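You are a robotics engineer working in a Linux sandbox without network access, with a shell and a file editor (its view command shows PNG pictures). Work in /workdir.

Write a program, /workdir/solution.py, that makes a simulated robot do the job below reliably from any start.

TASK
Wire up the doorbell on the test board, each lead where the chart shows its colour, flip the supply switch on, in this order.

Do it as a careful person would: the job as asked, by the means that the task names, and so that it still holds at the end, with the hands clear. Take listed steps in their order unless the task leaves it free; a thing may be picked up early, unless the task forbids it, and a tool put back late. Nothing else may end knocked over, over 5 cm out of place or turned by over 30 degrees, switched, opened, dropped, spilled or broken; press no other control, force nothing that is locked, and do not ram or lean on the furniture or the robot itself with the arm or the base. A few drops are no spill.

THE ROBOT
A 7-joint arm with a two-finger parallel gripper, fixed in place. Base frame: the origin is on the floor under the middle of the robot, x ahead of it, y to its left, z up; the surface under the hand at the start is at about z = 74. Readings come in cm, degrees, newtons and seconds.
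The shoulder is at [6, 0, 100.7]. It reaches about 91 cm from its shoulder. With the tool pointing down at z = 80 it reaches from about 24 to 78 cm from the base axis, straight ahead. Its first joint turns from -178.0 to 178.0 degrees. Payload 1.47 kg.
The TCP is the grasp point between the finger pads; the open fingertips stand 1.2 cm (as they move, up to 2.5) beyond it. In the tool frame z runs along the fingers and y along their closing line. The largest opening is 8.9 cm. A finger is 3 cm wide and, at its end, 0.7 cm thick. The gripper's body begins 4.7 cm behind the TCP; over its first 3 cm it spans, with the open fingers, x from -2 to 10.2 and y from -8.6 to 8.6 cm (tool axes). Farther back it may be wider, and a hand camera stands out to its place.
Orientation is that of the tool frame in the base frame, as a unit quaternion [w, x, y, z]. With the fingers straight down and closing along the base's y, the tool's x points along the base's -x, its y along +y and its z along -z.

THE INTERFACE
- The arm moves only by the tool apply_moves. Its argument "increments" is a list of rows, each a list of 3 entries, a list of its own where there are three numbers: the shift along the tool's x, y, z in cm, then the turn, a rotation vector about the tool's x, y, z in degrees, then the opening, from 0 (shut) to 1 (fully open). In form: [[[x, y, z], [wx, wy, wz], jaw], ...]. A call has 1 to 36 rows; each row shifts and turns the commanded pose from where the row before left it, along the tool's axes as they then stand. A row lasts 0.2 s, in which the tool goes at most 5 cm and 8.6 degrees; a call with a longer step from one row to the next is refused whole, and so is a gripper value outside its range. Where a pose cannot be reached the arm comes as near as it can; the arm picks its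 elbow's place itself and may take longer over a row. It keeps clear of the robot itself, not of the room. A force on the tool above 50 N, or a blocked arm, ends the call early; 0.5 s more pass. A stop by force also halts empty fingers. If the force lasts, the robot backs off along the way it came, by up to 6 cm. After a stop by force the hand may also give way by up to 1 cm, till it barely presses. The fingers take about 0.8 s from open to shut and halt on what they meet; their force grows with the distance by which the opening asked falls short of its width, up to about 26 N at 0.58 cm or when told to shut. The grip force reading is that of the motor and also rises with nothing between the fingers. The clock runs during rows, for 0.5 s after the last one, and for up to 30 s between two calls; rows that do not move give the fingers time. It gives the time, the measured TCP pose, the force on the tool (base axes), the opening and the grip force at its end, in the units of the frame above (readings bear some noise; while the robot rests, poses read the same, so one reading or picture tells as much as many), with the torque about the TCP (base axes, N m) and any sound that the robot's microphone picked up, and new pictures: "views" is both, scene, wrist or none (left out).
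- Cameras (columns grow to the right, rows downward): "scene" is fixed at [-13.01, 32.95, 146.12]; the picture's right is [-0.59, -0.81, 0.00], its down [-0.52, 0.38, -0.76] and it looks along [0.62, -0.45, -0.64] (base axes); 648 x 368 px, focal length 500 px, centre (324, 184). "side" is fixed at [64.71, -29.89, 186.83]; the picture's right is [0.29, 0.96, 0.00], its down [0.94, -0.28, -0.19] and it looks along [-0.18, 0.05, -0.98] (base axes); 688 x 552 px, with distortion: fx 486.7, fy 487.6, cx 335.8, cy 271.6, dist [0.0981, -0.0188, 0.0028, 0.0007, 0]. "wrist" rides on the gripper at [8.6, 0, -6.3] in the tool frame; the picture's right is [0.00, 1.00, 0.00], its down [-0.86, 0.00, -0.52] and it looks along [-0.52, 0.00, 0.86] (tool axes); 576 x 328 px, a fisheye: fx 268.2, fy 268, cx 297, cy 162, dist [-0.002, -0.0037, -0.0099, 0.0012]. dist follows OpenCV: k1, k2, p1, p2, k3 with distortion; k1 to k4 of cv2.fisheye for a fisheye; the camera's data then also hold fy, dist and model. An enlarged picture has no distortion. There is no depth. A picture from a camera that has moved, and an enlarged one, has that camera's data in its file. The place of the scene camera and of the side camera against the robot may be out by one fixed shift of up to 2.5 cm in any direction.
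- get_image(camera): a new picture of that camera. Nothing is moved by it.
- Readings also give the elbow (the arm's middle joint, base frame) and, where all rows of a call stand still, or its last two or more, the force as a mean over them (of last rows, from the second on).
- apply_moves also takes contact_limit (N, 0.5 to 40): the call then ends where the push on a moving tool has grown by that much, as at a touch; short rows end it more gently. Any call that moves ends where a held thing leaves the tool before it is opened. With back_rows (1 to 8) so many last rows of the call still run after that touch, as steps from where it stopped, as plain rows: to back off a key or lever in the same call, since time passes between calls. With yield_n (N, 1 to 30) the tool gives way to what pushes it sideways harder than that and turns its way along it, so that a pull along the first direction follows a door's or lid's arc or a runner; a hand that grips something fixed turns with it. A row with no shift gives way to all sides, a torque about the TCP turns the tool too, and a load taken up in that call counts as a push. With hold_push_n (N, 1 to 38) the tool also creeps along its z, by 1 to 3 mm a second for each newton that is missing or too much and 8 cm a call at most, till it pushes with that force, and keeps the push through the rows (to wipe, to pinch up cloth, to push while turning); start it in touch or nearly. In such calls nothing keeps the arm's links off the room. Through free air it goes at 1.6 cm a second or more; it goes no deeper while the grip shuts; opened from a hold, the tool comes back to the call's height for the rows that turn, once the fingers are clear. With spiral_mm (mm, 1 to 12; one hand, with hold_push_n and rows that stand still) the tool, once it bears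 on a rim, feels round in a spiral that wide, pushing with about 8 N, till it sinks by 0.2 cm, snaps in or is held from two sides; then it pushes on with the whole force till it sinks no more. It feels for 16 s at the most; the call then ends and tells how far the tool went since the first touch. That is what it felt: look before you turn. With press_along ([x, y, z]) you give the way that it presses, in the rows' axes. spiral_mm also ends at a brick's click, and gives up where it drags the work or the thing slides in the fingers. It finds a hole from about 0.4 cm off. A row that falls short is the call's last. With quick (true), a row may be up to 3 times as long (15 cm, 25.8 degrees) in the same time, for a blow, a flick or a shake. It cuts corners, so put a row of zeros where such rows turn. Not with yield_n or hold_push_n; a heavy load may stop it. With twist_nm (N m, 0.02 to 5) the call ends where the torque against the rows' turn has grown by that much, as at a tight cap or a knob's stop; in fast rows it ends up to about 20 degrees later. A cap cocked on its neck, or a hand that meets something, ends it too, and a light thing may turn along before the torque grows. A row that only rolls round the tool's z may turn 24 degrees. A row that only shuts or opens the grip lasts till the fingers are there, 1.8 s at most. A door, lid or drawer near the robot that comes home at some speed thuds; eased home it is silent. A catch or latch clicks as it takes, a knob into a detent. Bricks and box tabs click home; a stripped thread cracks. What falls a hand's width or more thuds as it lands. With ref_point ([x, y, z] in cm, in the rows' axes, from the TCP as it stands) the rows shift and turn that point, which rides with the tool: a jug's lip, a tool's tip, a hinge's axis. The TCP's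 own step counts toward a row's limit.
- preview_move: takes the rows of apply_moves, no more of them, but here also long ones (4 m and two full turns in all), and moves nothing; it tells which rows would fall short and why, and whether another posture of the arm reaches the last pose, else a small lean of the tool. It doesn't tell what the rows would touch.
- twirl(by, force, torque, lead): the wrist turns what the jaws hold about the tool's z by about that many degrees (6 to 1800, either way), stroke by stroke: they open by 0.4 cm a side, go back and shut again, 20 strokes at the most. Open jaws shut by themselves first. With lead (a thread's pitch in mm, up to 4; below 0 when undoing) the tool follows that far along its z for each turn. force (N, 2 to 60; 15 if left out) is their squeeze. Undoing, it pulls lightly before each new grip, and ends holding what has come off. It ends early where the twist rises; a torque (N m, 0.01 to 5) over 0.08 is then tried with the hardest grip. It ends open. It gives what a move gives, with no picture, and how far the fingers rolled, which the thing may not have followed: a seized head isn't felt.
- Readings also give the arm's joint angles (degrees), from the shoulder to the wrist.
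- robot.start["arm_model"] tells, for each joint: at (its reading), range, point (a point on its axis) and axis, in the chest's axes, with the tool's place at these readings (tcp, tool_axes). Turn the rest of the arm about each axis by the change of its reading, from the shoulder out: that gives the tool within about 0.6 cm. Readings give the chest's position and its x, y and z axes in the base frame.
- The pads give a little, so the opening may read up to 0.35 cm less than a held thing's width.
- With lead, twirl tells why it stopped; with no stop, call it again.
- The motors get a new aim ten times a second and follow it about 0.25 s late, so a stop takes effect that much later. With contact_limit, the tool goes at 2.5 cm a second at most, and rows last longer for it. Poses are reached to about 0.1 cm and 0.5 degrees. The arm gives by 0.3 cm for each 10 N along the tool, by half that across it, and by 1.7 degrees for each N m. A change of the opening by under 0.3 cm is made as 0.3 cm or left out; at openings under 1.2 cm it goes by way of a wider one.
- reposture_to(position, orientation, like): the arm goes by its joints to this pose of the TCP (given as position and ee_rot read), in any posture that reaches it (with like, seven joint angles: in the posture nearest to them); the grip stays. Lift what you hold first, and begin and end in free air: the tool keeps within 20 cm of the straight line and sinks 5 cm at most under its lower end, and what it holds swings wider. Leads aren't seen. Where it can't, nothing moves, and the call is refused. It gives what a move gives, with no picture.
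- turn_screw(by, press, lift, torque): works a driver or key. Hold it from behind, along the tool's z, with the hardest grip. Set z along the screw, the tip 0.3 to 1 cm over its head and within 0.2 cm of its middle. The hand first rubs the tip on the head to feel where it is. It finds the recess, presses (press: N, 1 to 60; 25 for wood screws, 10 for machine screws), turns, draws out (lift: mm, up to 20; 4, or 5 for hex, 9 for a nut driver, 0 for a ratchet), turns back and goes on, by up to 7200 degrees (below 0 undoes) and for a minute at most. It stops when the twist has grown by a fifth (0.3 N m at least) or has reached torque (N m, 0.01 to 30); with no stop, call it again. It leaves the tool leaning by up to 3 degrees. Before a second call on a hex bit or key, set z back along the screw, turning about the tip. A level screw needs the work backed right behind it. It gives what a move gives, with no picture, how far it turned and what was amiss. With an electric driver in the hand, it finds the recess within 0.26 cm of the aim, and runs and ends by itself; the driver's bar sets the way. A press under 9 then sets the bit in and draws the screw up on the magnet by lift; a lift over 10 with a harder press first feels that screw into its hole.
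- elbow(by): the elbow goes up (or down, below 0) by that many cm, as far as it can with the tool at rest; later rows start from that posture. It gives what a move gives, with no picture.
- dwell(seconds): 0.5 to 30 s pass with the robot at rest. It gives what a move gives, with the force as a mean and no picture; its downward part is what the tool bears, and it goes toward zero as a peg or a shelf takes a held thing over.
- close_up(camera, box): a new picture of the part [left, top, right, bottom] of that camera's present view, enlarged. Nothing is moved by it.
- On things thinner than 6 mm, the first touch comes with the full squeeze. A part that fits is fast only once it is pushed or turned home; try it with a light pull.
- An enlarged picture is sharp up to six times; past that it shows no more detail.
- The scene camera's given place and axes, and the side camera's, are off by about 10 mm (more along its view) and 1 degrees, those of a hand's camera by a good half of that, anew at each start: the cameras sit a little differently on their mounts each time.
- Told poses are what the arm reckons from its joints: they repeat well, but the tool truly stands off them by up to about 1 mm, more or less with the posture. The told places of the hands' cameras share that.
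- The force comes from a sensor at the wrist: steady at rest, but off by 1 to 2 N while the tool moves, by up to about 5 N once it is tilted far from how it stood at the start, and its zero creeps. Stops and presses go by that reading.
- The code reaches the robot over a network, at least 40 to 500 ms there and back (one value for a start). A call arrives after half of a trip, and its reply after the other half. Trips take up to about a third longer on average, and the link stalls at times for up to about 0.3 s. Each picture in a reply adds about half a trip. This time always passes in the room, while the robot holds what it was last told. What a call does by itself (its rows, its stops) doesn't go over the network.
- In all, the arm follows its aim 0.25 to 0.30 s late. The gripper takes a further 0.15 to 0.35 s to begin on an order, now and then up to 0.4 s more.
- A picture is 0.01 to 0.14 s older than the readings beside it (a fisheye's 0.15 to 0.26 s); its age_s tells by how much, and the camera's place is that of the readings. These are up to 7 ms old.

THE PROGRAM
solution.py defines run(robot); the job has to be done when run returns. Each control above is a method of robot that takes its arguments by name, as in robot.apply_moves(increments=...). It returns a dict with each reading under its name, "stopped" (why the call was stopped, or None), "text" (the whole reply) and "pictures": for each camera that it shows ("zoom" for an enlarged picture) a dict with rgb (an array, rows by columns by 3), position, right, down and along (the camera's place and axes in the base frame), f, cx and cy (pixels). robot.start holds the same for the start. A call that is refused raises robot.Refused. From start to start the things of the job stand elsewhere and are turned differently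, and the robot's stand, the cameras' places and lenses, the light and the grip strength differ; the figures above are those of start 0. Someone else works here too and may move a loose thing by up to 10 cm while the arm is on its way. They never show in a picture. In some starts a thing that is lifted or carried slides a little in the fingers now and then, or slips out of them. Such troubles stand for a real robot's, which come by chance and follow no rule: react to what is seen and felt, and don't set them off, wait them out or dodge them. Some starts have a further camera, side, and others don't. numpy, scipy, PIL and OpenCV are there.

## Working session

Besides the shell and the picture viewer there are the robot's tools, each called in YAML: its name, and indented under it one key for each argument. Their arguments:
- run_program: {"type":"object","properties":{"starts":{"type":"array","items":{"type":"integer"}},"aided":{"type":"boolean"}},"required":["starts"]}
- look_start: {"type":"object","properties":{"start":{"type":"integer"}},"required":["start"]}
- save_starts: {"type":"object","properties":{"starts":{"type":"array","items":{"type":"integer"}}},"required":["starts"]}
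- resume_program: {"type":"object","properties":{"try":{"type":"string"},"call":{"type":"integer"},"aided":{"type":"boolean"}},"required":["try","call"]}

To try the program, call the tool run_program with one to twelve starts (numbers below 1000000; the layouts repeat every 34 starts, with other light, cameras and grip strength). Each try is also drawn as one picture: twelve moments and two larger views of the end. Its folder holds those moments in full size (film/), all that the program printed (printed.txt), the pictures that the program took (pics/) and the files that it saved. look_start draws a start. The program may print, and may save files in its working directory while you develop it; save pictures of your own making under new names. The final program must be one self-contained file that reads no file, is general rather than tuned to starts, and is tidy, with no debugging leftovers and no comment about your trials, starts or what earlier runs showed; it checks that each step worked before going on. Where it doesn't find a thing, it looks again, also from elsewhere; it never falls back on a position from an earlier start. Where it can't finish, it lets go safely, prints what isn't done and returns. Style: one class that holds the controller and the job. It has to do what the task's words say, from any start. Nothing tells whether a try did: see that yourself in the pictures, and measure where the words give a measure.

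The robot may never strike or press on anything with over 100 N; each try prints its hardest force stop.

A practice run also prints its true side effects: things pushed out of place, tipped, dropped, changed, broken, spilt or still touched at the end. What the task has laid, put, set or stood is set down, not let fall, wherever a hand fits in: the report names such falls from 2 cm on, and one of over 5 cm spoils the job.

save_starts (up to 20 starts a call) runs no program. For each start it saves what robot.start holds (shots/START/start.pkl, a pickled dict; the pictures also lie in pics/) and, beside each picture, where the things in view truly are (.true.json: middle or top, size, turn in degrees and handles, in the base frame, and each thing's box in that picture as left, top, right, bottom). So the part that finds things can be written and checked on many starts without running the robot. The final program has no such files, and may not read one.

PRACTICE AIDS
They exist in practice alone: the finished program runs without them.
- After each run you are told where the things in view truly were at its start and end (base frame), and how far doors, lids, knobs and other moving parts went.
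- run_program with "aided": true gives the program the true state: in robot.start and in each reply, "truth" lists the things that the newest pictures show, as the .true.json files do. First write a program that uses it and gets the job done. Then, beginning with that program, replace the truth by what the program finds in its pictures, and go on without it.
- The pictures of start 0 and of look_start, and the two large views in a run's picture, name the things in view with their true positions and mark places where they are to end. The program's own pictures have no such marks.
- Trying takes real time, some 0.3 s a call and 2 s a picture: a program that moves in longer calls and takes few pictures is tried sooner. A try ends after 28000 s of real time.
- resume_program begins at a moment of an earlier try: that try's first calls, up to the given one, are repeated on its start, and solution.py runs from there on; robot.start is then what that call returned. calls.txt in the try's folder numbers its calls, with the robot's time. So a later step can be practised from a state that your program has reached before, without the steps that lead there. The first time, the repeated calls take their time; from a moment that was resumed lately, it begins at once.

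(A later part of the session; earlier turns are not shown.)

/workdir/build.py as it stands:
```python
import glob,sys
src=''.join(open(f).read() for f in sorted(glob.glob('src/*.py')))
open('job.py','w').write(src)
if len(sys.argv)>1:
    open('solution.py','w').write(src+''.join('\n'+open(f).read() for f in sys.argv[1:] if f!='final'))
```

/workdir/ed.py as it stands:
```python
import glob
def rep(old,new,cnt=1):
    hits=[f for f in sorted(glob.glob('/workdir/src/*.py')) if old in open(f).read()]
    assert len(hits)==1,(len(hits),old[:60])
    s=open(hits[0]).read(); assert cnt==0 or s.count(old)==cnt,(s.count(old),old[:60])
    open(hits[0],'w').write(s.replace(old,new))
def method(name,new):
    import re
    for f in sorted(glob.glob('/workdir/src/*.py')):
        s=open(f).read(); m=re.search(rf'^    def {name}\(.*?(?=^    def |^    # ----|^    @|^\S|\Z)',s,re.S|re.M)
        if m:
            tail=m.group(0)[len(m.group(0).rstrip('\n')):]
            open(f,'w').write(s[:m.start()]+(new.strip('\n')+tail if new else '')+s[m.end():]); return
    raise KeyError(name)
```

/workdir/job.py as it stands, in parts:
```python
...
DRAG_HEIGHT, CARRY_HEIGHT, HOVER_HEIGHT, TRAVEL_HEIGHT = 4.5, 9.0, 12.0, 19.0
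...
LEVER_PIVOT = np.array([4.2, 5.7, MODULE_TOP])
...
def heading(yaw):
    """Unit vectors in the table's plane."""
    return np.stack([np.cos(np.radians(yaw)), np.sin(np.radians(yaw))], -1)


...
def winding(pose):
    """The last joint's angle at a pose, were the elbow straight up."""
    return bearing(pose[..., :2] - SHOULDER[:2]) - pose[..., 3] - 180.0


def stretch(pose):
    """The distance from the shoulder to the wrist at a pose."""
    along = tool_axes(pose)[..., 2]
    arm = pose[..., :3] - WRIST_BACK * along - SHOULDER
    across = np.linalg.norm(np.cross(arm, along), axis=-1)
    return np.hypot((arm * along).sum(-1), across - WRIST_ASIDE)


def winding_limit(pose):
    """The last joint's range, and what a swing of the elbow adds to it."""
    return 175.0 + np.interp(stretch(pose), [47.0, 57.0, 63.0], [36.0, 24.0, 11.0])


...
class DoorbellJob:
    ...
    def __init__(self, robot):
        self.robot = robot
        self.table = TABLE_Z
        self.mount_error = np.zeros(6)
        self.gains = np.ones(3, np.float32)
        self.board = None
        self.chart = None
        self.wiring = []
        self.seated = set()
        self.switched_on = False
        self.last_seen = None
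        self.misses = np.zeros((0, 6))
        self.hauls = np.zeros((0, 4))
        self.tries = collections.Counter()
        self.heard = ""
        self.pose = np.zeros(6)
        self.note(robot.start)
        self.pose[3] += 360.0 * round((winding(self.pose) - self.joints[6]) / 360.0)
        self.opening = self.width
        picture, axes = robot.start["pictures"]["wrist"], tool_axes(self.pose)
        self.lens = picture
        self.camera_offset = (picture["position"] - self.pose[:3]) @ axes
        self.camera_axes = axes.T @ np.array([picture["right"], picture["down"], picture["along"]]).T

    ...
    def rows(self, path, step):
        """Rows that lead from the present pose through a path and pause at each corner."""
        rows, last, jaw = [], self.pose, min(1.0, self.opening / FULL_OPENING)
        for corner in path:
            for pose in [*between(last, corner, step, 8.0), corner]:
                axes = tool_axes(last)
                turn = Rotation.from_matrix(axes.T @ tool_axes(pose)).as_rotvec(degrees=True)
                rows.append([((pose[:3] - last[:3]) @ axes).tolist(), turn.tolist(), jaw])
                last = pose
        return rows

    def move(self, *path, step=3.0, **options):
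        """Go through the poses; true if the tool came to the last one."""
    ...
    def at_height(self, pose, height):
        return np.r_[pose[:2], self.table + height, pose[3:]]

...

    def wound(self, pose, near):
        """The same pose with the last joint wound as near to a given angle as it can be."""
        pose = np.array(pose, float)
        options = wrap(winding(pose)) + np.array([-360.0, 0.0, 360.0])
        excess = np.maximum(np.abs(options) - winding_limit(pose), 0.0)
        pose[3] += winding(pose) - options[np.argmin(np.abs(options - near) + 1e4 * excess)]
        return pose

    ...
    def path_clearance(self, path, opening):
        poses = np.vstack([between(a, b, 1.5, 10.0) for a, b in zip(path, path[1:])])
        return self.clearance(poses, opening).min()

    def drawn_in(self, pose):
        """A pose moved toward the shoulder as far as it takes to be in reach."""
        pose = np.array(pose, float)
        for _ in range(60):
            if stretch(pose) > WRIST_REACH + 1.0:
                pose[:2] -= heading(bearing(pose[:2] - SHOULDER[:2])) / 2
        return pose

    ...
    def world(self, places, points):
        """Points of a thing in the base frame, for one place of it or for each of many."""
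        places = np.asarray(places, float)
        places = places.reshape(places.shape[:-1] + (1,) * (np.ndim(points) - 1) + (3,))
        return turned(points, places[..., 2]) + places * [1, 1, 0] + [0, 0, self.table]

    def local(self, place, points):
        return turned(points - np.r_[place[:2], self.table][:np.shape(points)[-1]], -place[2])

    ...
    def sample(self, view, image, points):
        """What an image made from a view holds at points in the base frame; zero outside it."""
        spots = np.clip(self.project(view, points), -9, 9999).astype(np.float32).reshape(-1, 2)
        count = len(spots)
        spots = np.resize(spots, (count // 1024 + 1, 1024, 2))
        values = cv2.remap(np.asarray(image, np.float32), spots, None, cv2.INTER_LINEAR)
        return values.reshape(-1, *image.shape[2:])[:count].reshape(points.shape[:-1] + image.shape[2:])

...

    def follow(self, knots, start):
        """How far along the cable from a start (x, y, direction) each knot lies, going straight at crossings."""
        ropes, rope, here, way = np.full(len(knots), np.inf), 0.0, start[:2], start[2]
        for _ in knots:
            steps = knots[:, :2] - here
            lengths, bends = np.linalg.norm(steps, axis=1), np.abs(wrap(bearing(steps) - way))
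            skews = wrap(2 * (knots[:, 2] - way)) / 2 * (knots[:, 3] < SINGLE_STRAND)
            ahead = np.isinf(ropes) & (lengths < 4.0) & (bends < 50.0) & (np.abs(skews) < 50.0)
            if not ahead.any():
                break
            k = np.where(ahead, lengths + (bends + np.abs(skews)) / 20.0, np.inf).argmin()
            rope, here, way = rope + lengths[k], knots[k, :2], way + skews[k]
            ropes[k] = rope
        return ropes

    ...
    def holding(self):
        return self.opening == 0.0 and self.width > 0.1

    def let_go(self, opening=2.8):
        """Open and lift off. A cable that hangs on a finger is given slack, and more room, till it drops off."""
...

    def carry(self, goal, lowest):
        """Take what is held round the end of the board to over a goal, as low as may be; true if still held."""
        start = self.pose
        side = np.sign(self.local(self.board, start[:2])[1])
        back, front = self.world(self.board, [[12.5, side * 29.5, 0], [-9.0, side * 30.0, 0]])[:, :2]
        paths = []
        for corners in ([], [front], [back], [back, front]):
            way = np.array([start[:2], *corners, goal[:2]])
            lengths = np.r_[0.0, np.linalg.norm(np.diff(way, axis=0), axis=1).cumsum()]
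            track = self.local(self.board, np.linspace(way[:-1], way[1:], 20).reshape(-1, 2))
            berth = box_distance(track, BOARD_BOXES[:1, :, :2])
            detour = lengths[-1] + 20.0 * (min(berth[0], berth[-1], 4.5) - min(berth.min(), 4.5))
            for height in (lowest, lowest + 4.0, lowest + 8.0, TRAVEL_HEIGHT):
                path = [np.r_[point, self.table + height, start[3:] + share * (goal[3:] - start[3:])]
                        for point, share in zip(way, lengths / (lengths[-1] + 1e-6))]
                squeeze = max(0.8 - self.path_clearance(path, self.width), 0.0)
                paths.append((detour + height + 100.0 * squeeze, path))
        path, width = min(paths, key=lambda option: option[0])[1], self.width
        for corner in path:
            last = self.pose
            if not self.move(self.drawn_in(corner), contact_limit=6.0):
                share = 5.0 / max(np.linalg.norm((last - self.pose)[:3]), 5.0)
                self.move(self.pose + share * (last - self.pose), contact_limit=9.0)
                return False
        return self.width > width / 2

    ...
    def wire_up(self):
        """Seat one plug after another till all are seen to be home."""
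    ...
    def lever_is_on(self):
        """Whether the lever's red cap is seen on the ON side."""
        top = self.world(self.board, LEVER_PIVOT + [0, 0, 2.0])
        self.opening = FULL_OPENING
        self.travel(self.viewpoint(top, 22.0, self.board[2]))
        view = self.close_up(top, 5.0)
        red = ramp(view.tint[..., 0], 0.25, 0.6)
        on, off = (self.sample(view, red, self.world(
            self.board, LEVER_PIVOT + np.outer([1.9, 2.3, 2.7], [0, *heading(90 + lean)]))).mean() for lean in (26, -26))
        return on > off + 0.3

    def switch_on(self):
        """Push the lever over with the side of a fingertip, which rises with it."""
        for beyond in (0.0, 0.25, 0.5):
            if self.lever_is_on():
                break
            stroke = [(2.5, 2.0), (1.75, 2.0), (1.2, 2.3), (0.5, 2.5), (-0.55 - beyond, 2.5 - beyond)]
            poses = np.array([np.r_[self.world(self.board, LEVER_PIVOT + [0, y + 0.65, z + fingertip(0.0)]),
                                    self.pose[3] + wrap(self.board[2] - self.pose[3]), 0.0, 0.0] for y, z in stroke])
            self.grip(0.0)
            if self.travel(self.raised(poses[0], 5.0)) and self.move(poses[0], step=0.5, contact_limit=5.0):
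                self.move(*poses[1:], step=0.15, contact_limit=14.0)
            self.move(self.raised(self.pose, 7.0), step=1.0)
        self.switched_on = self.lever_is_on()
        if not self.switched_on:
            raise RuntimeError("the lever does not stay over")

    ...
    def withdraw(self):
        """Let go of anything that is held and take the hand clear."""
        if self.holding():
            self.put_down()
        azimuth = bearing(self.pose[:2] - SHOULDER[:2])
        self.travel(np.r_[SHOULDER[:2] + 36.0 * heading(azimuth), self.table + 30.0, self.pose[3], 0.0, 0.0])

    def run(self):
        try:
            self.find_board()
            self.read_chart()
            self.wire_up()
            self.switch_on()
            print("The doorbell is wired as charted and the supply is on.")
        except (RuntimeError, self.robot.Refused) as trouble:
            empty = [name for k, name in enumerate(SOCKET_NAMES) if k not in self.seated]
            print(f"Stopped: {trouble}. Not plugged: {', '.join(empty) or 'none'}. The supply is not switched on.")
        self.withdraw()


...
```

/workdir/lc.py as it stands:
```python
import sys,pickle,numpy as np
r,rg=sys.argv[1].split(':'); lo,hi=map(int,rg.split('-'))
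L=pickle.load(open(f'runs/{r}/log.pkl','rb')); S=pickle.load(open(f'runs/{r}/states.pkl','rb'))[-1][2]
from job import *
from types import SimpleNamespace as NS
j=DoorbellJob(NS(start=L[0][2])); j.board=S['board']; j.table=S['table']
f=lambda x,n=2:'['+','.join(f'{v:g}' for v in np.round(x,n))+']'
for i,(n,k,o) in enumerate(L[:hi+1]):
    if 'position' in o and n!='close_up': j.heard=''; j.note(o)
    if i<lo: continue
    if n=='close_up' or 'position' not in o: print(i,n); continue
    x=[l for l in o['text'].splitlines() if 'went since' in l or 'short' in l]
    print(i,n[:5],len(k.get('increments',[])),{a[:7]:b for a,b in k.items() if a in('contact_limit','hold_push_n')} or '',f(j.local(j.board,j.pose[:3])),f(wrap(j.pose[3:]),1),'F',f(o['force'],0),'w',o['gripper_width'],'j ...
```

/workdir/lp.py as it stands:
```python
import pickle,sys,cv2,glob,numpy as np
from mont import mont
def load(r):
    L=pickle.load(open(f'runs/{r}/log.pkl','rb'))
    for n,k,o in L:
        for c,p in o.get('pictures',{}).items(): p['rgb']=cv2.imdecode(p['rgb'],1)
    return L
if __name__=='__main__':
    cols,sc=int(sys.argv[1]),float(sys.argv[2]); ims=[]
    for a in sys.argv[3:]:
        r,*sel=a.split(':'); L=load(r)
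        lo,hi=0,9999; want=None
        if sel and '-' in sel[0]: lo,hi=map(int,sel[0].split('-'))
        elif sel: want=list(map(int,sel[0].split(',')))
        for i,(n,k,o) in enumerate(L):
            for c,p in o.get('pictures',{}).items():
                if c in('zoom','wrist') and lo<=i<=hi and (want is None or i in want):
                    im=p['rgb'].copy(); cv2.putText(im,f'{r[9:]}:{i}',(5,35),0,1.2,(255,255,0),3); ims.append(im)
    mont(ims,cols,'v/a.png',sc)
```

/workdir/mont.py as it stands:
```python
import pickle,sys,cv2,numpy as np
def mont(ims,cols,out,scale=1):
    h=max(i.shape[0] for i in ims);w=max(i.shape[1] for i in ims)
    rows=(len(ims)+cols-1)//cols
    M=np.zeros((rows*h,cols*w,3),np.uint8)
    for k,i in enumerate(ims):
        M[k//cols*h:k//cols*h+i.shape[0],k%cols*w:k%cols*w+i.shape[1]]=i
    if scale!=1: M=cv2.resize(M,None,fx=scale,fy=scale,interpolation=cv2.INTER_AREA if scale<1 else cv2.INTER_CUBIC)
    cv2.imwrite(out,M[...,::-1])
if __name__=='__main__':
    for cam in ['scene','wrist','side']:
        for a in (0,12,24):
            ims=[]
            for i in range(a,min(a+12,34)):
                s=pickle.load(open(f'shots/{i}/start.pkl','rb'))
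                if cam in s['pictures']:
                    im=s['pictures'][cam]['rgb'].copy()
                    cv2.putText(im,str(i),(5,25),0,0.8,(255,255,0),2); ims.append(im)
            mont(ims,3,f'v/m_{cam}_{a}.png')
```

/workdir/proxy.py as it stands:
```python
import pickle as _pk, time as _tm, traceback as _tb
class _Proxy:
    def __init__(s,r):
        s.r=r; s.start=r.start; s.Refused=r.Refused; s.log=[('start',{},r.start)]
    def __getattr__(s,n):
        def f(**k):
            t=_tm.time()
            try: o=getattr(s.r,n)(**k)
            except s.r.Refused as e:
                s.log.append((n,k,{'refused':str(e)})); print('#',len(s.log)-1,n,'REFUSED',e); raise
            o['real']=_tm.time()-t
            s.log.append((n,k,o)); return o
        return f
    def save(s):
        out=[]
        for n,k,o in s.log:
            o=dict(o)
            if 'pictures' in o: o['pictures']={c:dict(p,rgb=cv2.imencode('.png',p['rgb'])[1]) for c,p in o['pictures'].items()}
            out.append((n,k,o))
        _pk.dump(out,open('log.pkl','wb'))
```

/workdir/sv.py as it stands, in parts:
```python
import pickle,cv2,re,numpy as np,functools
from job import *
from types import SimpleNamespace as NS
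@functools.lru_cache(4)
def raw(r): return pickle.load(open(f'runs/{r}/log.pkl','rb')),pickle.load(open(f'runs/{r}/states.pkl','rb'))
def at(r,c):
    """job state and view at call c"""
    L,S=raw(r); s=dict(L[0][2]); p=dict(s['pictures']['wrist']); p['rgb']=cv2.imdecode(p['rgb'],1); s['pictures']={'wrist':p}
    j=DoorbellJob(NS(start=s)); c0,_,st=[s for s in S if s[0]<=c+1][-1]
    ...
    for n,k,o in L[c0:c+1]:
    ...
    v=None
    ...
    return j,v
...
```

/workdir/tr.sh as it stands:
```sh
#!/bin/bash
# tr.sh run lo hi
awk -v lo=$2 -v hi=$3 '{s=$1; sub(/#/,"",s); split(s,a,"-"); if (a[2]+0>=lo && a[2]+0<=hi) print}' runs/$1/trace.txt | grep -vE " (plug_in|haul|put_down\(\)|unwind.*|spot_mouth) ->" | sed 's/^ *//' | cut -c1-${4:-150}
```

View /workdir/runs/028_start785834/film.png

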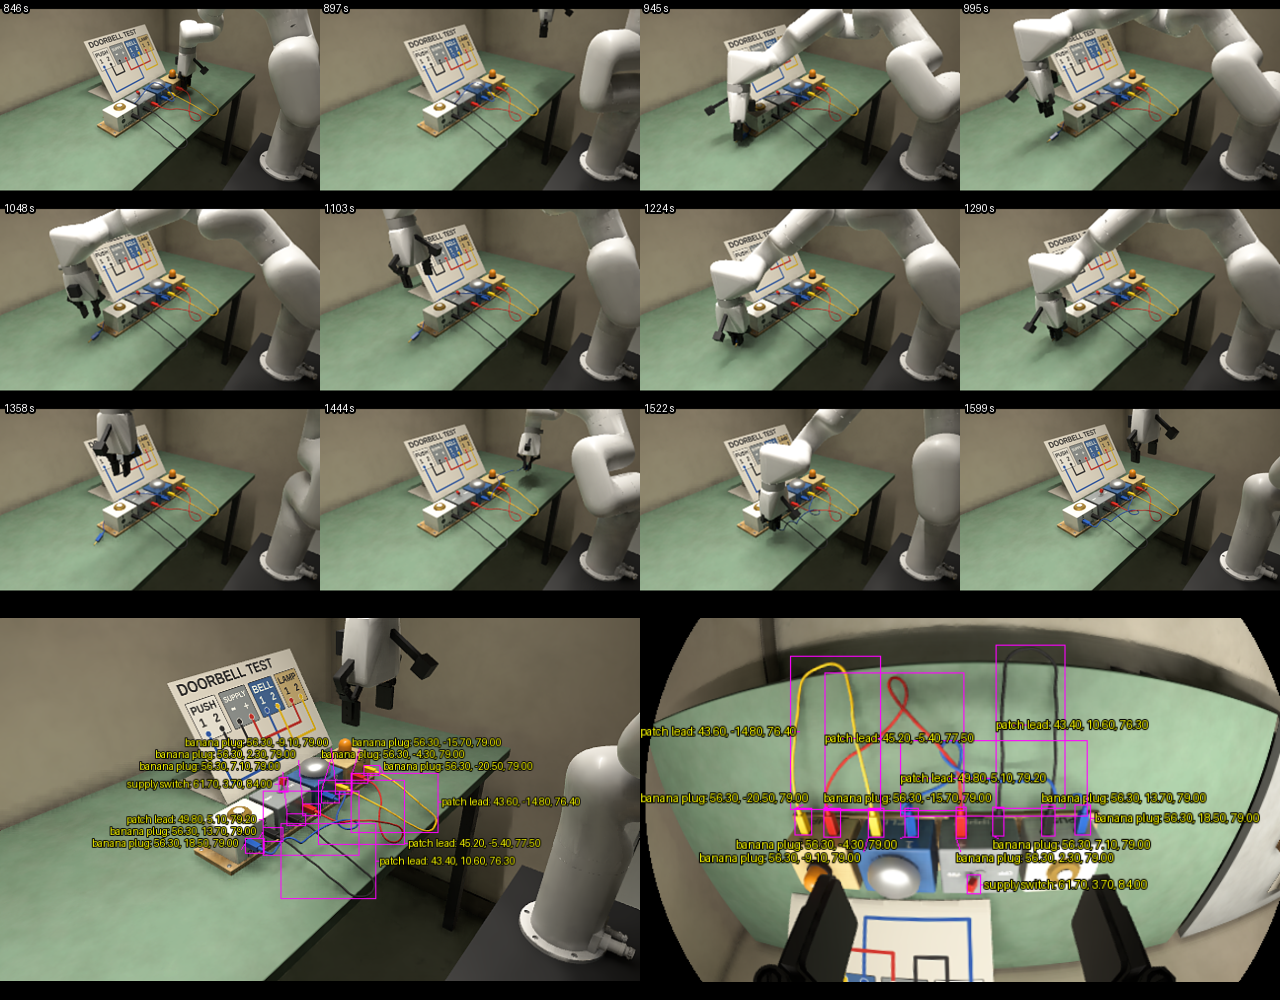

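```bash
cd /workdir && python3 - <<'E'
from ed import *
rep('''        for corner in path:
            last = self.pose
            if not self.move(self.drawn_in(corner), contact_limit=6.0):
                share = 5.0 / max(np.linalg.norm((last - self.pose)[:3]), 5.0)
                self.move(self.pose + share * (last - self.pose), contact_limit=9.0)
                return False
        return self.width > width / 2
''','''        arrived = self.tow(path)
        if not arrived and self.holding() and self.local(self.board, self.pose[:2])[0] > -2.0:
            over = [self.at_height(self.pose, TRAVEL_HEIGHT), self.at_height(goal, TRAVEL_HEIGHT), path[-1]]
            arrived = self.path_clearance(over, self.width) > 0.8 and self.tow(over)
        return arrived and self.width > width / 2
''')
rep('''    def carry(self, goal, lowest):
        """Take what is held round the end of the board to over a goal, as low as may be; true if still held."""
''','''    def tow(self, path):
        """Take what is held through the poses; where its cable pulls back, give it slack and stop."""
        for corner in path:
            last = self.pose
            if not self.move(self.drawn_in(corner), contact_limit=6.0):
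                share = 5.0 / max(np.linalg.norm((last - self.pose)[:3]), 5.0)
                self.move(self.pose + share * (last - self.pose), contact_limit=9.0)
                return False
        return True

    def carry(self, goal, lowest):
        """Take what is held round the end of the board to over a goal, as low as may be; true if still held.

        A cable that catches on the board is lifted over it.
        """
''')
E
python3 lc.py 028_start785834:86-99 200; python3 - <<'E'
from sv import *
L,S=raw('028_start785834')
for i in (90,91,92,93,94): print(i,[l for l in L[i][2]['text'].splitlines()][:3])
j,_=at('028_start785834',89); print(j.board,j.chart)
p=np.r_[j.world(j.board,[6,29,12]),120,0,8]; print(stretch(p),winding(p),winding_limit(p))
E
```

```text
86 apply 5 {'contact': 5.0} [5.36,30.56,13.94] [-97.1,0.2,-0.3] F [-1,-0,0] w 2.84 j7 -40 el 118  
87 apply 17  [0.21,29.03,25.82] [13.1,-10,0.2] F [-1,-0,0] w 8.88 j7 -146 el 119  
88 dwell 0  [0.22,29.02,25.82] [13,-10,0.1] F [-1,-0,0] w 8.88 j7 -146 el 119  
89 close_up
90 apply 2  [0.23,29.03,30.01] [13.1,-9.8,0.3] F [-1,-0,1] w 3.8 j7 -148 el 119  
91 repos 0  [-6.32,22.57,30.02] [120,-0.2,0.3] F [-1,-0,0] w 3.8 j7 86 el 130  
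92 apply 7  [6.03,28.67,12.1] [120,-0.1,7.8] F [-1,-0,1] w 3.8 j7 87 el 117  
93 dwell 0  [6,28.66,12.09] [120,-0.1,7.8] F [-1,-0,0] w 3.8 j7 87 el 117  
94 close_up
95 apply 6  [3.3,27.31,30] [120,0.2,7.7] F [-1,0,0] w 8.88 j7 86 el 120  
96 repos 0  [-6.79,23.58,30.05] [12.9,-0.1,0] F [-1,-0,0] w 8.88 j7 -164 el 130  
97 apply 4  [0.29,27.08,25.76] [12.8,-9.8,-0.3] F [-1,0,0] w 8.88 j7 -160 el 123  
98 dwell 0  [0.26,27.08,25.81] [12.8,-9.8,-0.2] F [-1,-0,0] w 8.88 j7 -160 el 123  
99 close_up
90 ['clock: 1040.5', 'position: [57.71, 27.98, 103.97]', 'ee_rot: [-0.085, -0.114, 0.99, -0.007]']
91 ['clock: 1045.8', 'position: [51.16, 21.52, 103.98]', 'ee_rot: [0.003, 0.866, -0.5, 0.0]']
92 ['clock: 1048.0', 'position: [63.51, 27.62, 86.06]', 'ee_rot: [0.059, 0.864, -0.499, -0.033]']
93 ['clock: 1049.2', 'position: [63.48, 27.61, 86.05]', 'ee_rot: [0.059, 0.864, -0.499, -0.033]']
94 ['1.85 times; it has an f, cx and cy of its own']
[ 5.74725774e+01 -1.05024060e+00 -2.33010838e-02] [ 78.17257738 -14.1002406    1.60169892]
60.7830908361018 -274.07225615315457 190.8033031884461
```

```bash
cd /workdir && ./tr.sh 028_start785834 86 119 150; python3 lp.py 3 0.6 028_start785834:89,94,104
```

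```text
#90-89 spot_leads -> <blue[6,29,96]0.88> w8.88
#87-89 next_plan() -> <blue cost -8 rope 0 at [6,29,120,0,8] open 3.8 goal None> w8.88
#95-94 spot_leads -> <blue[5,29,83]0.84> w3.80
#90-94 take -> False w3.80
#90-94 pick_plug -> None w3.80
#100-99 spot_leads -> <blue[6,29,97]0.86> w8.88
#95-99 next_plan() -> <blue cost 16 rope 0 at [6,28,121,0,8] open 3.8 goal None> w8.88
#105-104 spot_leads -> <blue[5,29,82]0.84> w3.76
#100-104 take -> False w3.76
#100-104 pick_plug -> None w3.76
#110-109 spot_leads -> <blue[6,29,97]0.87> w8.88
#105-109 next_plan() -> <blue cost 57 rope 0 at [6,29,121,0,8] open 3.8 goal None> w8.88
#115-114 spot_leads -> <blue[5,29,82]0.84> w3.80
#110-114 take -> False w3.80
#110-114 pick_plug -> None w3.80
#120-119 spot_leads -> <blue[6,29,96]0.87> w8.88
#115-119 next_plan() -> <blue cost 68 rope 0 at [6,28,96,-20,0] open 2.6 goal [-12,0]> w8.88
```

View /workdir/v/a.png

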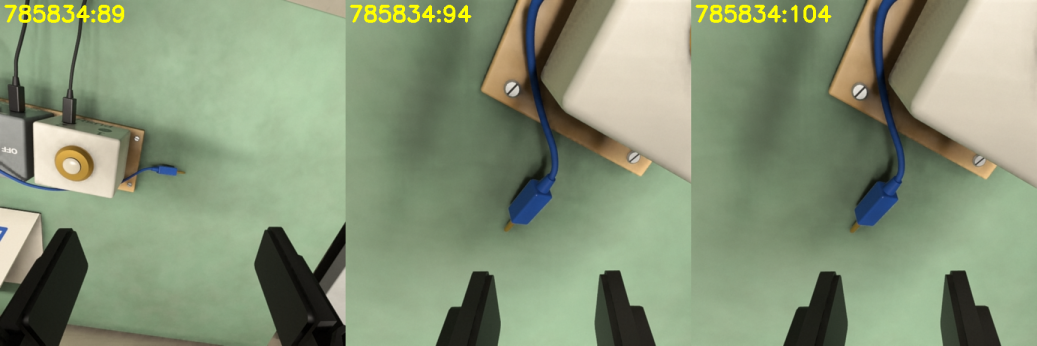

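```bash
cd /workdir && cat > e8.py <<'E'
def exp(j,r):
    if j.key.startswith('026'): j.let_go(); print(j.pose.round(1),j.force)
    try: j.wire_up(); j.switch_on()
    except RuntimeError as e: print(e)
    j.withdraw()
E
python3 mkres.py e8.py 024_start785834:462 026_start632581:384 026_start632581:276
```

```text
(no output)
```

resume_program:
  try: "024_start785834"
  call: 462

```text
start 785834: the program ran to its end; ended at 1122 s after 144 calls; force stops 0; side effects: none; picture: runs/031_start785834/film.png
truly, at the start (base frame, cm): patch lead middle [45.8, 34.3, 74.3]; banana plug middle [54.7, 44.6, 74.6], turned -54.0 degrees; banana plug middle [58.3, 39.6, 74.6], turned -54.0 degrees; patch lead middle [66.0, 20.5, 78.2]; banana plug middle [77.4, 23.0, 74.6], turned -91.0 degrees; banana plug middle [77.3, 16.8, 74.6], turned -91.0 degrees; patch lead middle [51.6, -30.5, 74.3]; banana plug middle [64.9, -28.1, 74.6], turned -93.0 degrees; banana plug middle [64.6, -34.3, 74.6], turned -93.0 degrees; patch lead middle [51.2, -50.9, 74.3]; banana plug middle [61.0, -41.6, 74.6], turned -60.0 degrees; banana plug middle [64.1, -46.9, 74.6], turned -60.0 degrees; supply switch middle [61.7, 5.7, 84.0], turned to -26.0 degrees (shut -26.0, open 26.0)
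truly, at the end (base frame, cm): patch lead middle [43.5, 10.6, 76.2]; banana plug middle [56.3, 13.7, 79.0], turned -90.0 degrees; banana plug middle [56.3, 7.1, 79.0], turned -90.0 degrees; patch lead middle [55.6, 5.2, 81.3]; banana plug middle [56.3, -4.3, 79.0], turned -90.0 degrees; banana plug middle [56.3, 18.5, 79.0], turned -91.0 degrees; patch lead middle [45.8, -6.3, 76.8]; banana plug middle [56.3, -15.7, 79.0], turned -90.0 degrees; banana plug middle [56.3, 2.3, 79.0], turned -90.0 degrees; patch lead middle [43.6, -14.8, 76.4]; banana plug middle [56.3, -9.1, 79.0], turned -90.0 degrees; banana plug middle [56.3, -20.5, 79.0], turned -90.0 degrees; supply switch middle [61.7, 3.7, 84.0], turned to 25.9 degrees (shut -26.0, open 26.0)
truly, parts that move: supply switch turns from -26 (shut) to 26 (open) degrees: -26 at the start, -26 to 25.9 on the way, 25.9 at the end
bluH0 (feel_in@87) bluP (-0.04,-0.04) (-0.02,-0.00) (-0.02,-0.00) (-0.00,-0.00) | real 160
```

resume_program:
  try: "026_start632581"
  call: 384

```text
start 632581: the program ran to its end; ended at 1077 s after 220 calls; force stops 0; side effects: none; picture: runs/032_start632581/film.png
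truly, at the start (base frame, cm): patch lead middle [57.2, 20.8, 74.3]; banana plug middle [69.5, 25.9, 74.6], turned -88.0 degrees; banana plug middle [70.8, 19.8, 74.7], turned -81.0 degrees; patch lead middle [58.7, 16.9, 74.4]; banana plug middle [72.7, 13.7, 74.6], turned -117.0 degrees; banana plug middle [68.4, 8.6, 74.6], turned -108.0 degrees; patch lead middle [49.9, -47.4, 74.3]; banana plug middle [63.3, -45.4, 74.6], turned -95.0 degrees; banana plug middle [62.8, -51.6, 74.6], turned -95.0 degrees; patch lead middle [44.3, -69.1, 74.3]; banana plug middle [54.4, -60.0, 74.6], turned -61.0 degrees; banana plug middle [57.4, -65.4, 74.6], turned -61.0 degrees; supply switch middle [56.8, -9.3, 84.0], turned to -26.0 degrees (shut -26.0, open 26.0)
truly, at the end (base frame, cm): patch lead middle [41.9, -8.9, 78.0]; banana plug middle [51.3, -7.9, 79.0], turned -176.0 degrees; banana plug middle [51.3, -1.3, 79.0], turned -113.0 degrees; patch lead middle [44.4, -6.6, 78.3]; banana plug middle [51.3, -19.3, 79.0], turned -90.0 degrees; banana plug middle [51.3, 3.5, 79.0], turned -89.0 degrees; patch lead middle [41.0, -21.8, 76.3]; banana plug middle [51.3, -30.7, 79.0], turned -90.0 degrees; banana plug middle [51.3, -12.7, 79.0], turned -90.0 degrees; patch lead middle [38.5, -29.7, 76.3]; banana plug middle [51.3, -24.1, 79.0], turned -90.0 degrees; banana plug middle [51.3, -35.5, 79.0], turned -90.0 degrees; supply switch middle [56.8, -11.3, 84.0], turned to 25.9 degrees (shut -26.0, open 26.0)
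truly, parts that move: supply switch turns from -26 (shut) to 26 (open) degrees: -26 at the start, -26 to 25.9 on the way, 25.9 at the end
[ 4.230e+01  4.100e+00  8.800e+01 -2.923e+02  1.020e+01 -1.000e-01] [-0.4 -0.1 -0.6]
blaP yelH0 yelP yelP (0.06,0.58) (feel_in@176) (feel_in@191) (0.00,-0.04) (-0.03,0.01) (-0.00,0.02) (-0.00,0.02) | real 255
```

resume_program:
  try: "026_start632581"
  call: 276

```text
start 632581: the program ran to its end; ended at 846 s after 201 calls; force stops 0; side effects: none; picture: runs/033_start632581/film.png
truly, at the start (base frame, cm): patch lead middle [57.2, 20.8, 74.3]; banana plug middle [69.5, 25.9, 74.6], turned -88.0 degrees; banana plug middle [70.8, 19.8, 74.7], turned -81.0 degrees; patch lead middle [58.7, 16.9, 74.4]; banana plug middle [72.7, 13.7, 74.6], turned -117.0 degrees; banana plug middle [68.4, 8.6, 74.6], turned -108.0 degrees; patch lead middle [49.9, -47.4, 74.3]; banana plug middle [63.3, -45.4, 74.6], turned -95.0 degrees; banana plug middle [62.8, -51.6, 74.6], turned -95.0 degrees; patch lead middle [44.3, -69.1, 74.3]; banana plug middle [54.4, -60.0, 74.6], turned -61.0 degrees; banana plug middle [57.4, -65.4, 74.6], turned -61.0 degrees; supply switch middle [56.8, -9.3, 84.0], turned to -26.0 degrees (shut -26.0, open 26.0)
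truly, at the end (base frame, cm): patch lead middle [41.0, -7.8, 78.1]; banana plug middle [51.3, -7.9, 79.0], turned -173.0 degrees; banana plug middle [51.3, -1.3, 79.0], turned -137.0 degrees; patch lead middle [42.8, -7.6, 77.8]; banana plug middle [51.3, -19.3, 79.0], turned -90.0 degrees; banana plug middle [51.3, 3.5, 79.0], turned -90.0 degrees; patch lead middle [40.9, -21.8, 76.3]; banana plug middle [51.3, -30.7, 79.0], turned -90.0 degrees; banana plug middle [51.3, -12.7, 79.0], turned -90.0 degrees; patch lead middle [38.6, -29.7, 76.4]; banana plug middle [51.3, -24.1, 79.0], turned -90.0 degrees; banana plug middle [51.3, -35.5, 79.0], turned -90.0 degrees; supply switch middle [56.8, -11.3, 84.0], turned to 25.9 degrees (shut -26.0, open 26.0)
truly, parts that move: supply switch turns from -26 (shut) to 26 (open) degrees: -26 at the start, -26 to 25.9 on the way, 25.9 at the end
[ 4.460e+01  2.800e+00  8.790e+01 -3.232e+02  4.000e-01 -3.000e-01] [-0.5 -0.1 -0.3]
blaH0 blaP yelH0 yelP yelP (0.02,-0.04) (-0.05,0.01) (-0.01,0.01) (0.00,0.00) | real 215
```

```bash
cd /workdir && python3 build.py final && cp -r src src_v5 && wc solution.py && awk 'length>120{print FILENAME": "FNR": "length}' solution.py; python3 -m pyflakes solution.py 2>&1 | head; python3 - <<'E'
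import ast,re
s=open('solution.py').read(); t=ast.parse(s)
names=[n.id for n in ast.walk(t) if isinstance(n,ast.Name)]+[n.attr for n in ast.walk(t) if isinstance(n,ast.Attribute)]
import collections; c=collections.Counter(names)
for n in t.body:
    if isinstance(n,ast.Assign):
        for x in ast.walk(n.targets[0]):
            if isinstance(x,ast.Name) and c[x.id]<2: print('unused',x.id)
for n in ast.walk(t):
    if isinstance(n,ast.FunctionDef):
        if c[n.name]==0: print('unused def',n.name)
        st={x.id for x in ast.walk(n) if isinstance(x,ast.Name) and isinstance(x.ctx,ast.Store)}|{a.arg for a in n.args.args}
        ld={x.id for x in ast.walk(n) if isinstance(x,ast.Name) and isinstance(x.ctx,ast.Load)}
        if st-ld-{'_'}: print('unused local',n.name,st-ld)
print(re.findall(r'.*(?:open\(|pickle|truth|print\().*',s))
print([n.name for n in t.body if isinstance(n,ast.ClassDef)])
E
sed -n 72,232p src/20_see.py
```

```text
 1297  8094 69856 solution.py
solution.py: 1255: 121
python3.13: No module named pyflakes
unused def __init__
unused local wound {'self'}
unused local drawn_in {'self', '_'}
unused local follow {'self', '_'}
['            print("The doorbell is wired as charted and the supply is on.")', '            print(f"Stopped: {trouble}. Not plugged: {\', \'.join(empty) or \'none\'}. The supply is not switched on.")']
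['DoorbellJob']
    def spot_pattern(self, view, parts, places):
        """The place at which parts, each given as points and their tint, fit a view, or None."""
        images = [likeness(view.tint, tint) for _, tint in parts]

        def score(trials):
            means = [self.sample(view, image, self.world(trials, points)).mean(1)
                     for image, (points, _) in zip(images, parts)]
            return np.prod(np.array(means) + 0.02, axis=0) ** (1 / len(parts))

        scores = np.concatenate([score(part) for part in np.array_split(places, 8)])
        place, quality = climb(score, places[scores.argmax()], [0.8, 0.8, 3.0])
        return place if quality > 0.4 else None

    # ---- The board ----

    def spot_board(self, view):
        """The board's rough place, from the colours of its modules' tops, or None."""
        rim = grid([0.8, 3.0, 5.4, 7.6], [-4.4, -3.6, 3.6, 4.4], [MODULE_TOP])
        parts = [(rim + [0, y, 0], tint) for y, tint in zip(MODULE_Y, MODULE_TINTS)]
        parts.append((grid([-4.0, -2.5], np.linspace(-22, 22, 8), [0]), TABLE_TINT))
        return self.spot_pattern(
            view, parts, grid(np.arange(25, 85, 1.5), np.arange(-45, 45, 1.5), np.arange(-32, 33, 8)))

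    def spot_socket(self, view, guess, reach=0.35, share=0.8):
        """The middle of the socket's collar that is seen near a point of the board's face, or None."""
        round_it = heading(np.arange(0, 360, 7.5))
        across = turned([[0, 1, 0], [0, 0, 1]], self.board[2])
        for half in (reach, 0.15):
            radii = SOCKET_RADIUS + np.arange(-half, half, 0.01)
            spokes = self.sample(view, view.rgb, guess + (round_it @ across)[:, None] * radii[:, None])
            edges = gaussian_filter1d(spokes[..., 1:].sum(-1), 3, axis=1, order=1, mode="nearest")
            rim = round_it * radii[edges.argmax(1), None]
            fit = least_squares(
                lambda c: np.r_[np.linalg.norm(rim - c[:2], axis=1) - c[2], c[2] - SOCKET_RADIUS],
                [0.0, 0.0, SOCKET_RADIUS], loss="cauchy", f_scale=0.03)
            guess = guess + fit.x[:2] @ across
        fits = (np.abs(fit.fun) < 0.04).mean() > share and abs(fit.x[2] - SOCKET_RADIUS) < 0.1
        return guess if fits else None

    def spot_sockets(self, view):
        """The pixel of each socket that a view shows."""
        circle = np.c_[np.zeros(10), heading(np.arange(0, 360, 36))]
        light = np.log(view.rgb[..., 1:].sum(-1) + 12.0)

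        def shifted(shifts):
            aside, up, slope, spread = (shifts[..., k, None] for k in range(4))
            return SOCKETS + np.stack(np.broadcast_arrays(
                0.0, aside + spread * SOCKETS[:, 1], up + slope * SOCKETS[:, 1]), -1)

        def collar(middles):
            inner, outer = (self.sample(view, light, self.world(self.board, middles[..., None, :] + radius * circle))
                            for radius in (0.65, 1.15))
            return np.clip(outer - inner, 0.0, 0.3).mean(-1) ** 3

        shifts = grid(np.arange(-3, 3.1, 0.3), np.arange(-3, 3.1, 0.3),
                      np.arange(-0.1, 0.11, 0.02), np.arange(-0.05, 0.06, 0.025))
        scores = np.concatenate([collar(shifted(part)).sum(1) for part in np.array_split(shifts, 8)])
        nudges = grid([0], *[[0, -0.15, 0.15, -0.3, 0.3, -0.45, 0.45]] * 2)
        guesses = shifted(shifts[scores.argmax()])
        guesses += nudges[collar(guesses[:, None] + nudges).argmax(1)]
        found = [self.spot_socket(view, guess) for guess in self.world(self.board, guesses)]
        return {k: self.project(view, point) for k, point in enumerate(found) if point is not None}

    def adjust(self, sightings):
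        """Fit the camera's seat on the hand, the board's place and the table's height to the sightings."""
        def misfit(x):
            sockets = self.world(x[6:9], SOCKETS + [0, 0, x[9] - self.table])
            errors = [(self.project(view, sockets[list(seen)], x[:6]) - list(seen.values())).ravel()
                      * 1500.0 / view.picture["f"] for view, seen in sightings]
            return np.concatenate([*errors, x[:6] / 0.6, [(x[9] - TABLE_Z) / 0.5]])

        fit = least_squares(misfit, np.r_[self.mount_error, self.board, self.table], loss="soft_l1")
        self.mount_error, self.board, self.table = fit.x[:6], fit.x[6:9], fit.x[9]
        return np.median(np.abs(fit.fun))

    def measure_board(self):
        """Look at the sockets from several sides; true once board and camera fit all that was seen."""
        side = np.sign(winding(self.pose))
        sightings = []
        for aside, distance, yaw, tilt, roll in (
                (0, 30, 15, 22, 0), (0, 22, 52, 22, 0), (-6, 19, 15, -3, 0), (6, 19, 25, 22, 22),
                (0, 21, 15, 42, 0), (-6, 22, 20, 20, -15), (0, 26, 40, 25, 0), (6, 20, 20, 8, 0)):
            target = self.world(self.board, [0.0, -side * aside, 5.0 + 0.08 * max(tilt, 0)])
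            self.travel(self.viewpoint(target, distance, self.board[2] + side * yaw, tilt, side * roll))
            view = self.close_up(target, 0.8 * distance)
            seen = self.spot_sockets(view)
            if not sightings and len(seen) < len(SOCKETS) - 1:
                return False
            if len(seen) >= 3:
                sightings.append((view, seen))
                if self.adjust(sightings) < 2.5 and len(sightings) >= 5:
                    return True
        return False

    def find_board(self):
        """Find the board, and with it the hand camera's true seat."""
        picture = self.robot.start["pictures"]["wrist"]
        for azimuth in (None, 0.0, -25.0, 25.0):
            if azimuth is not None:
                lookout = np.r_[SHOULDER[:2] + 38.0 * heading(azimuth), self.table + 34.0, azimuth, 3.0, 0.0]
                self.travel(self.wound(lookout, winding(self.pose)))
                self.note(self.robot.dwell(seconds=0.6))
                picture = self.robot.get_image(camera="wrist")["pictures"]["wrist"]
            self.balance_colours(self.view(picture))
            self.board = self.spot_board(self.view(picture))
            if self.board is not None and self.measure_board():
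                return
            self.mount_error, self.table = np.zeros(6), TABLE_Z
        raise RuntimeError("the test board is not to be found")

    # ---- The chart ----

    @staticmethod
    def on_chart(across, up):
        """A grid of points on the chart's face."""
        return grid(across, up) @ np.array([[0.0, 1.0, 0.0], CHART_TOP / np.linalg.norm(CHART_TOP)])

    def spot_chart(self, view):
        """The chart's place and the colour of the line at each of its terminals, or None."""
        parts = [(self.on_chart(y + np.array([-3.9, 0, 3.9]), [15.6, 17.5, 19.5, 24.2]), tint)
                 for y, tint in zip(CHART_BOX_Y, MODULE_TINTS)]
        parts.append((self.on_chart([-19.5, -10.2, 0, 10.2, 19.5], [8, 13.5]), PAPER_TINT))
        places = self.board + grid(np.arange(8, 42, 1.5), np.arange(-30, 30, 1.5), np.arange(-40, 41, 8))
        place = self.spot_pattern(view, parts, places)
        if place is None:
            return None
        stubs = np.array([self.on_chart([y + side], np.arange(11.5, 14.5, 0.5))
                          for y in CHART_BOX_Y for side in (2.15, -2.15)])
        light = np.log(view.rgb.min(-1) + 20.0)

        def contrast(trials, bright, dark):
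            lit, unlit = (self.sample(view, light, self.world(trials, points)) for points in (bright, dark))
            return np.clip(lit - unlit, 0.0, 0.6)

        def outline(inset):
            return np.vstack([self.on_chart(np.arange(-18, 19, 4), [inset, np.linalg.norm(CHART_TOP) - inset]),
                              self.on_chart([inset - CHART_HALF_WIDTH, CHART_HALF_WIDTH - inset], range(3, 30, 3))])

        def lines(trials):
            return np.minimum(*[contrast(trials, stubs + [0, side, 0], stubs) for side in (-1.0, 1.0)]).mean(-1)

        def score(trials):
            return lines(trials).mean(-1) + contrast(trials, outline(0.4), outline(-0.4)).mean(-1)

        places = place + grid(np.arange(-3, 3.1, 0.5), np.arange(-1.5, 1.6, 0.3), np.arange(-8, 9, 2))
        place, _ = climb(score, places[score(places).argmax()], [0.25, 0.15, 1.0], 2)
        inks = np.median(self.sample(view, view.tint, self.world(place, stubs)), axis=1)
        colours = [list(INK_TINTS)[k] for k in cdist(inks, list(INK_TINTS.values())).argmin(1)]
        readable = lines(place).min() > 0.3 and all(colours.count(colour) == 2 for colour in colours)
        return (place, colours) if readable else None

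    def read_chart(self):
        """Learn where the chart stands and which colour of lead belongs in each socket."""
        for aside, height, distance, tilt in ((0, 22, 42, 32), (10, 24, 40, 28), (-10, 24, 40, 28), (0, 18, 48, 20)):
            target = self.world(self.board, [24.0, aside, height])
            self.travel(self.viewpoint(target, distance, self.board[2] + 5.0 * np.sign(winding(self.pose)), tilt))
            found = self.spot_chart(self.close_up(target - [0, 0, 10.0], 40.0))
            if found:
                self.chart, self.wiring = found
                return
        raise RuntimeError("the chart cannot be read")
```

```bash
cd /workdir && python3 - <<'E'
from ed import *
rep('    def wound(self, pose, near):','    @staticmethod\n    def wound(pose, near):')
rep('    def drawn_in(self, pose):','    @staticmethod\n    def drawn_in(pose):')
rep('    def follow(self, knots, start):','    @staticmethod\n    def follow(knots, start):')
rep('''        on, off = (self.sample(view, red, self.world(
            self.board, LEVER_PIVOT + np.outer([1.9, 2.3, 2.7], [0, *heading(90 + lean)]))).mean() for lean in (26, -26))
''','''        caps = [LEVER_PIVOT + np.outer([1.9, 2.3, 2.7], [0, *heading(90 + lean)]) for lean in (26, -26)]
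        on, off = (self.sample(view, red, self.world(self.board, cap)).mean() for cap in caps)
''')
rep('except (RuntimeError, self.robot.Refused) as trouble','except (RuntimeError, ValueError, self.robot.Refused) as trouble')
rep('''        self.switched_on = self.lever_is_on()
        if not self.switched_on:
''','''        if not self.lever_is_on():
''')
rep('''        self.switched_on = False
''','')
rep('''            if self.lever_is_on():
                break
''','''            if self.lever_is_on():
                return
''')
E
grep -n switched_on src/* debug.py; python3 build.py proxy.py debug.py
```

```text
(no output)
```

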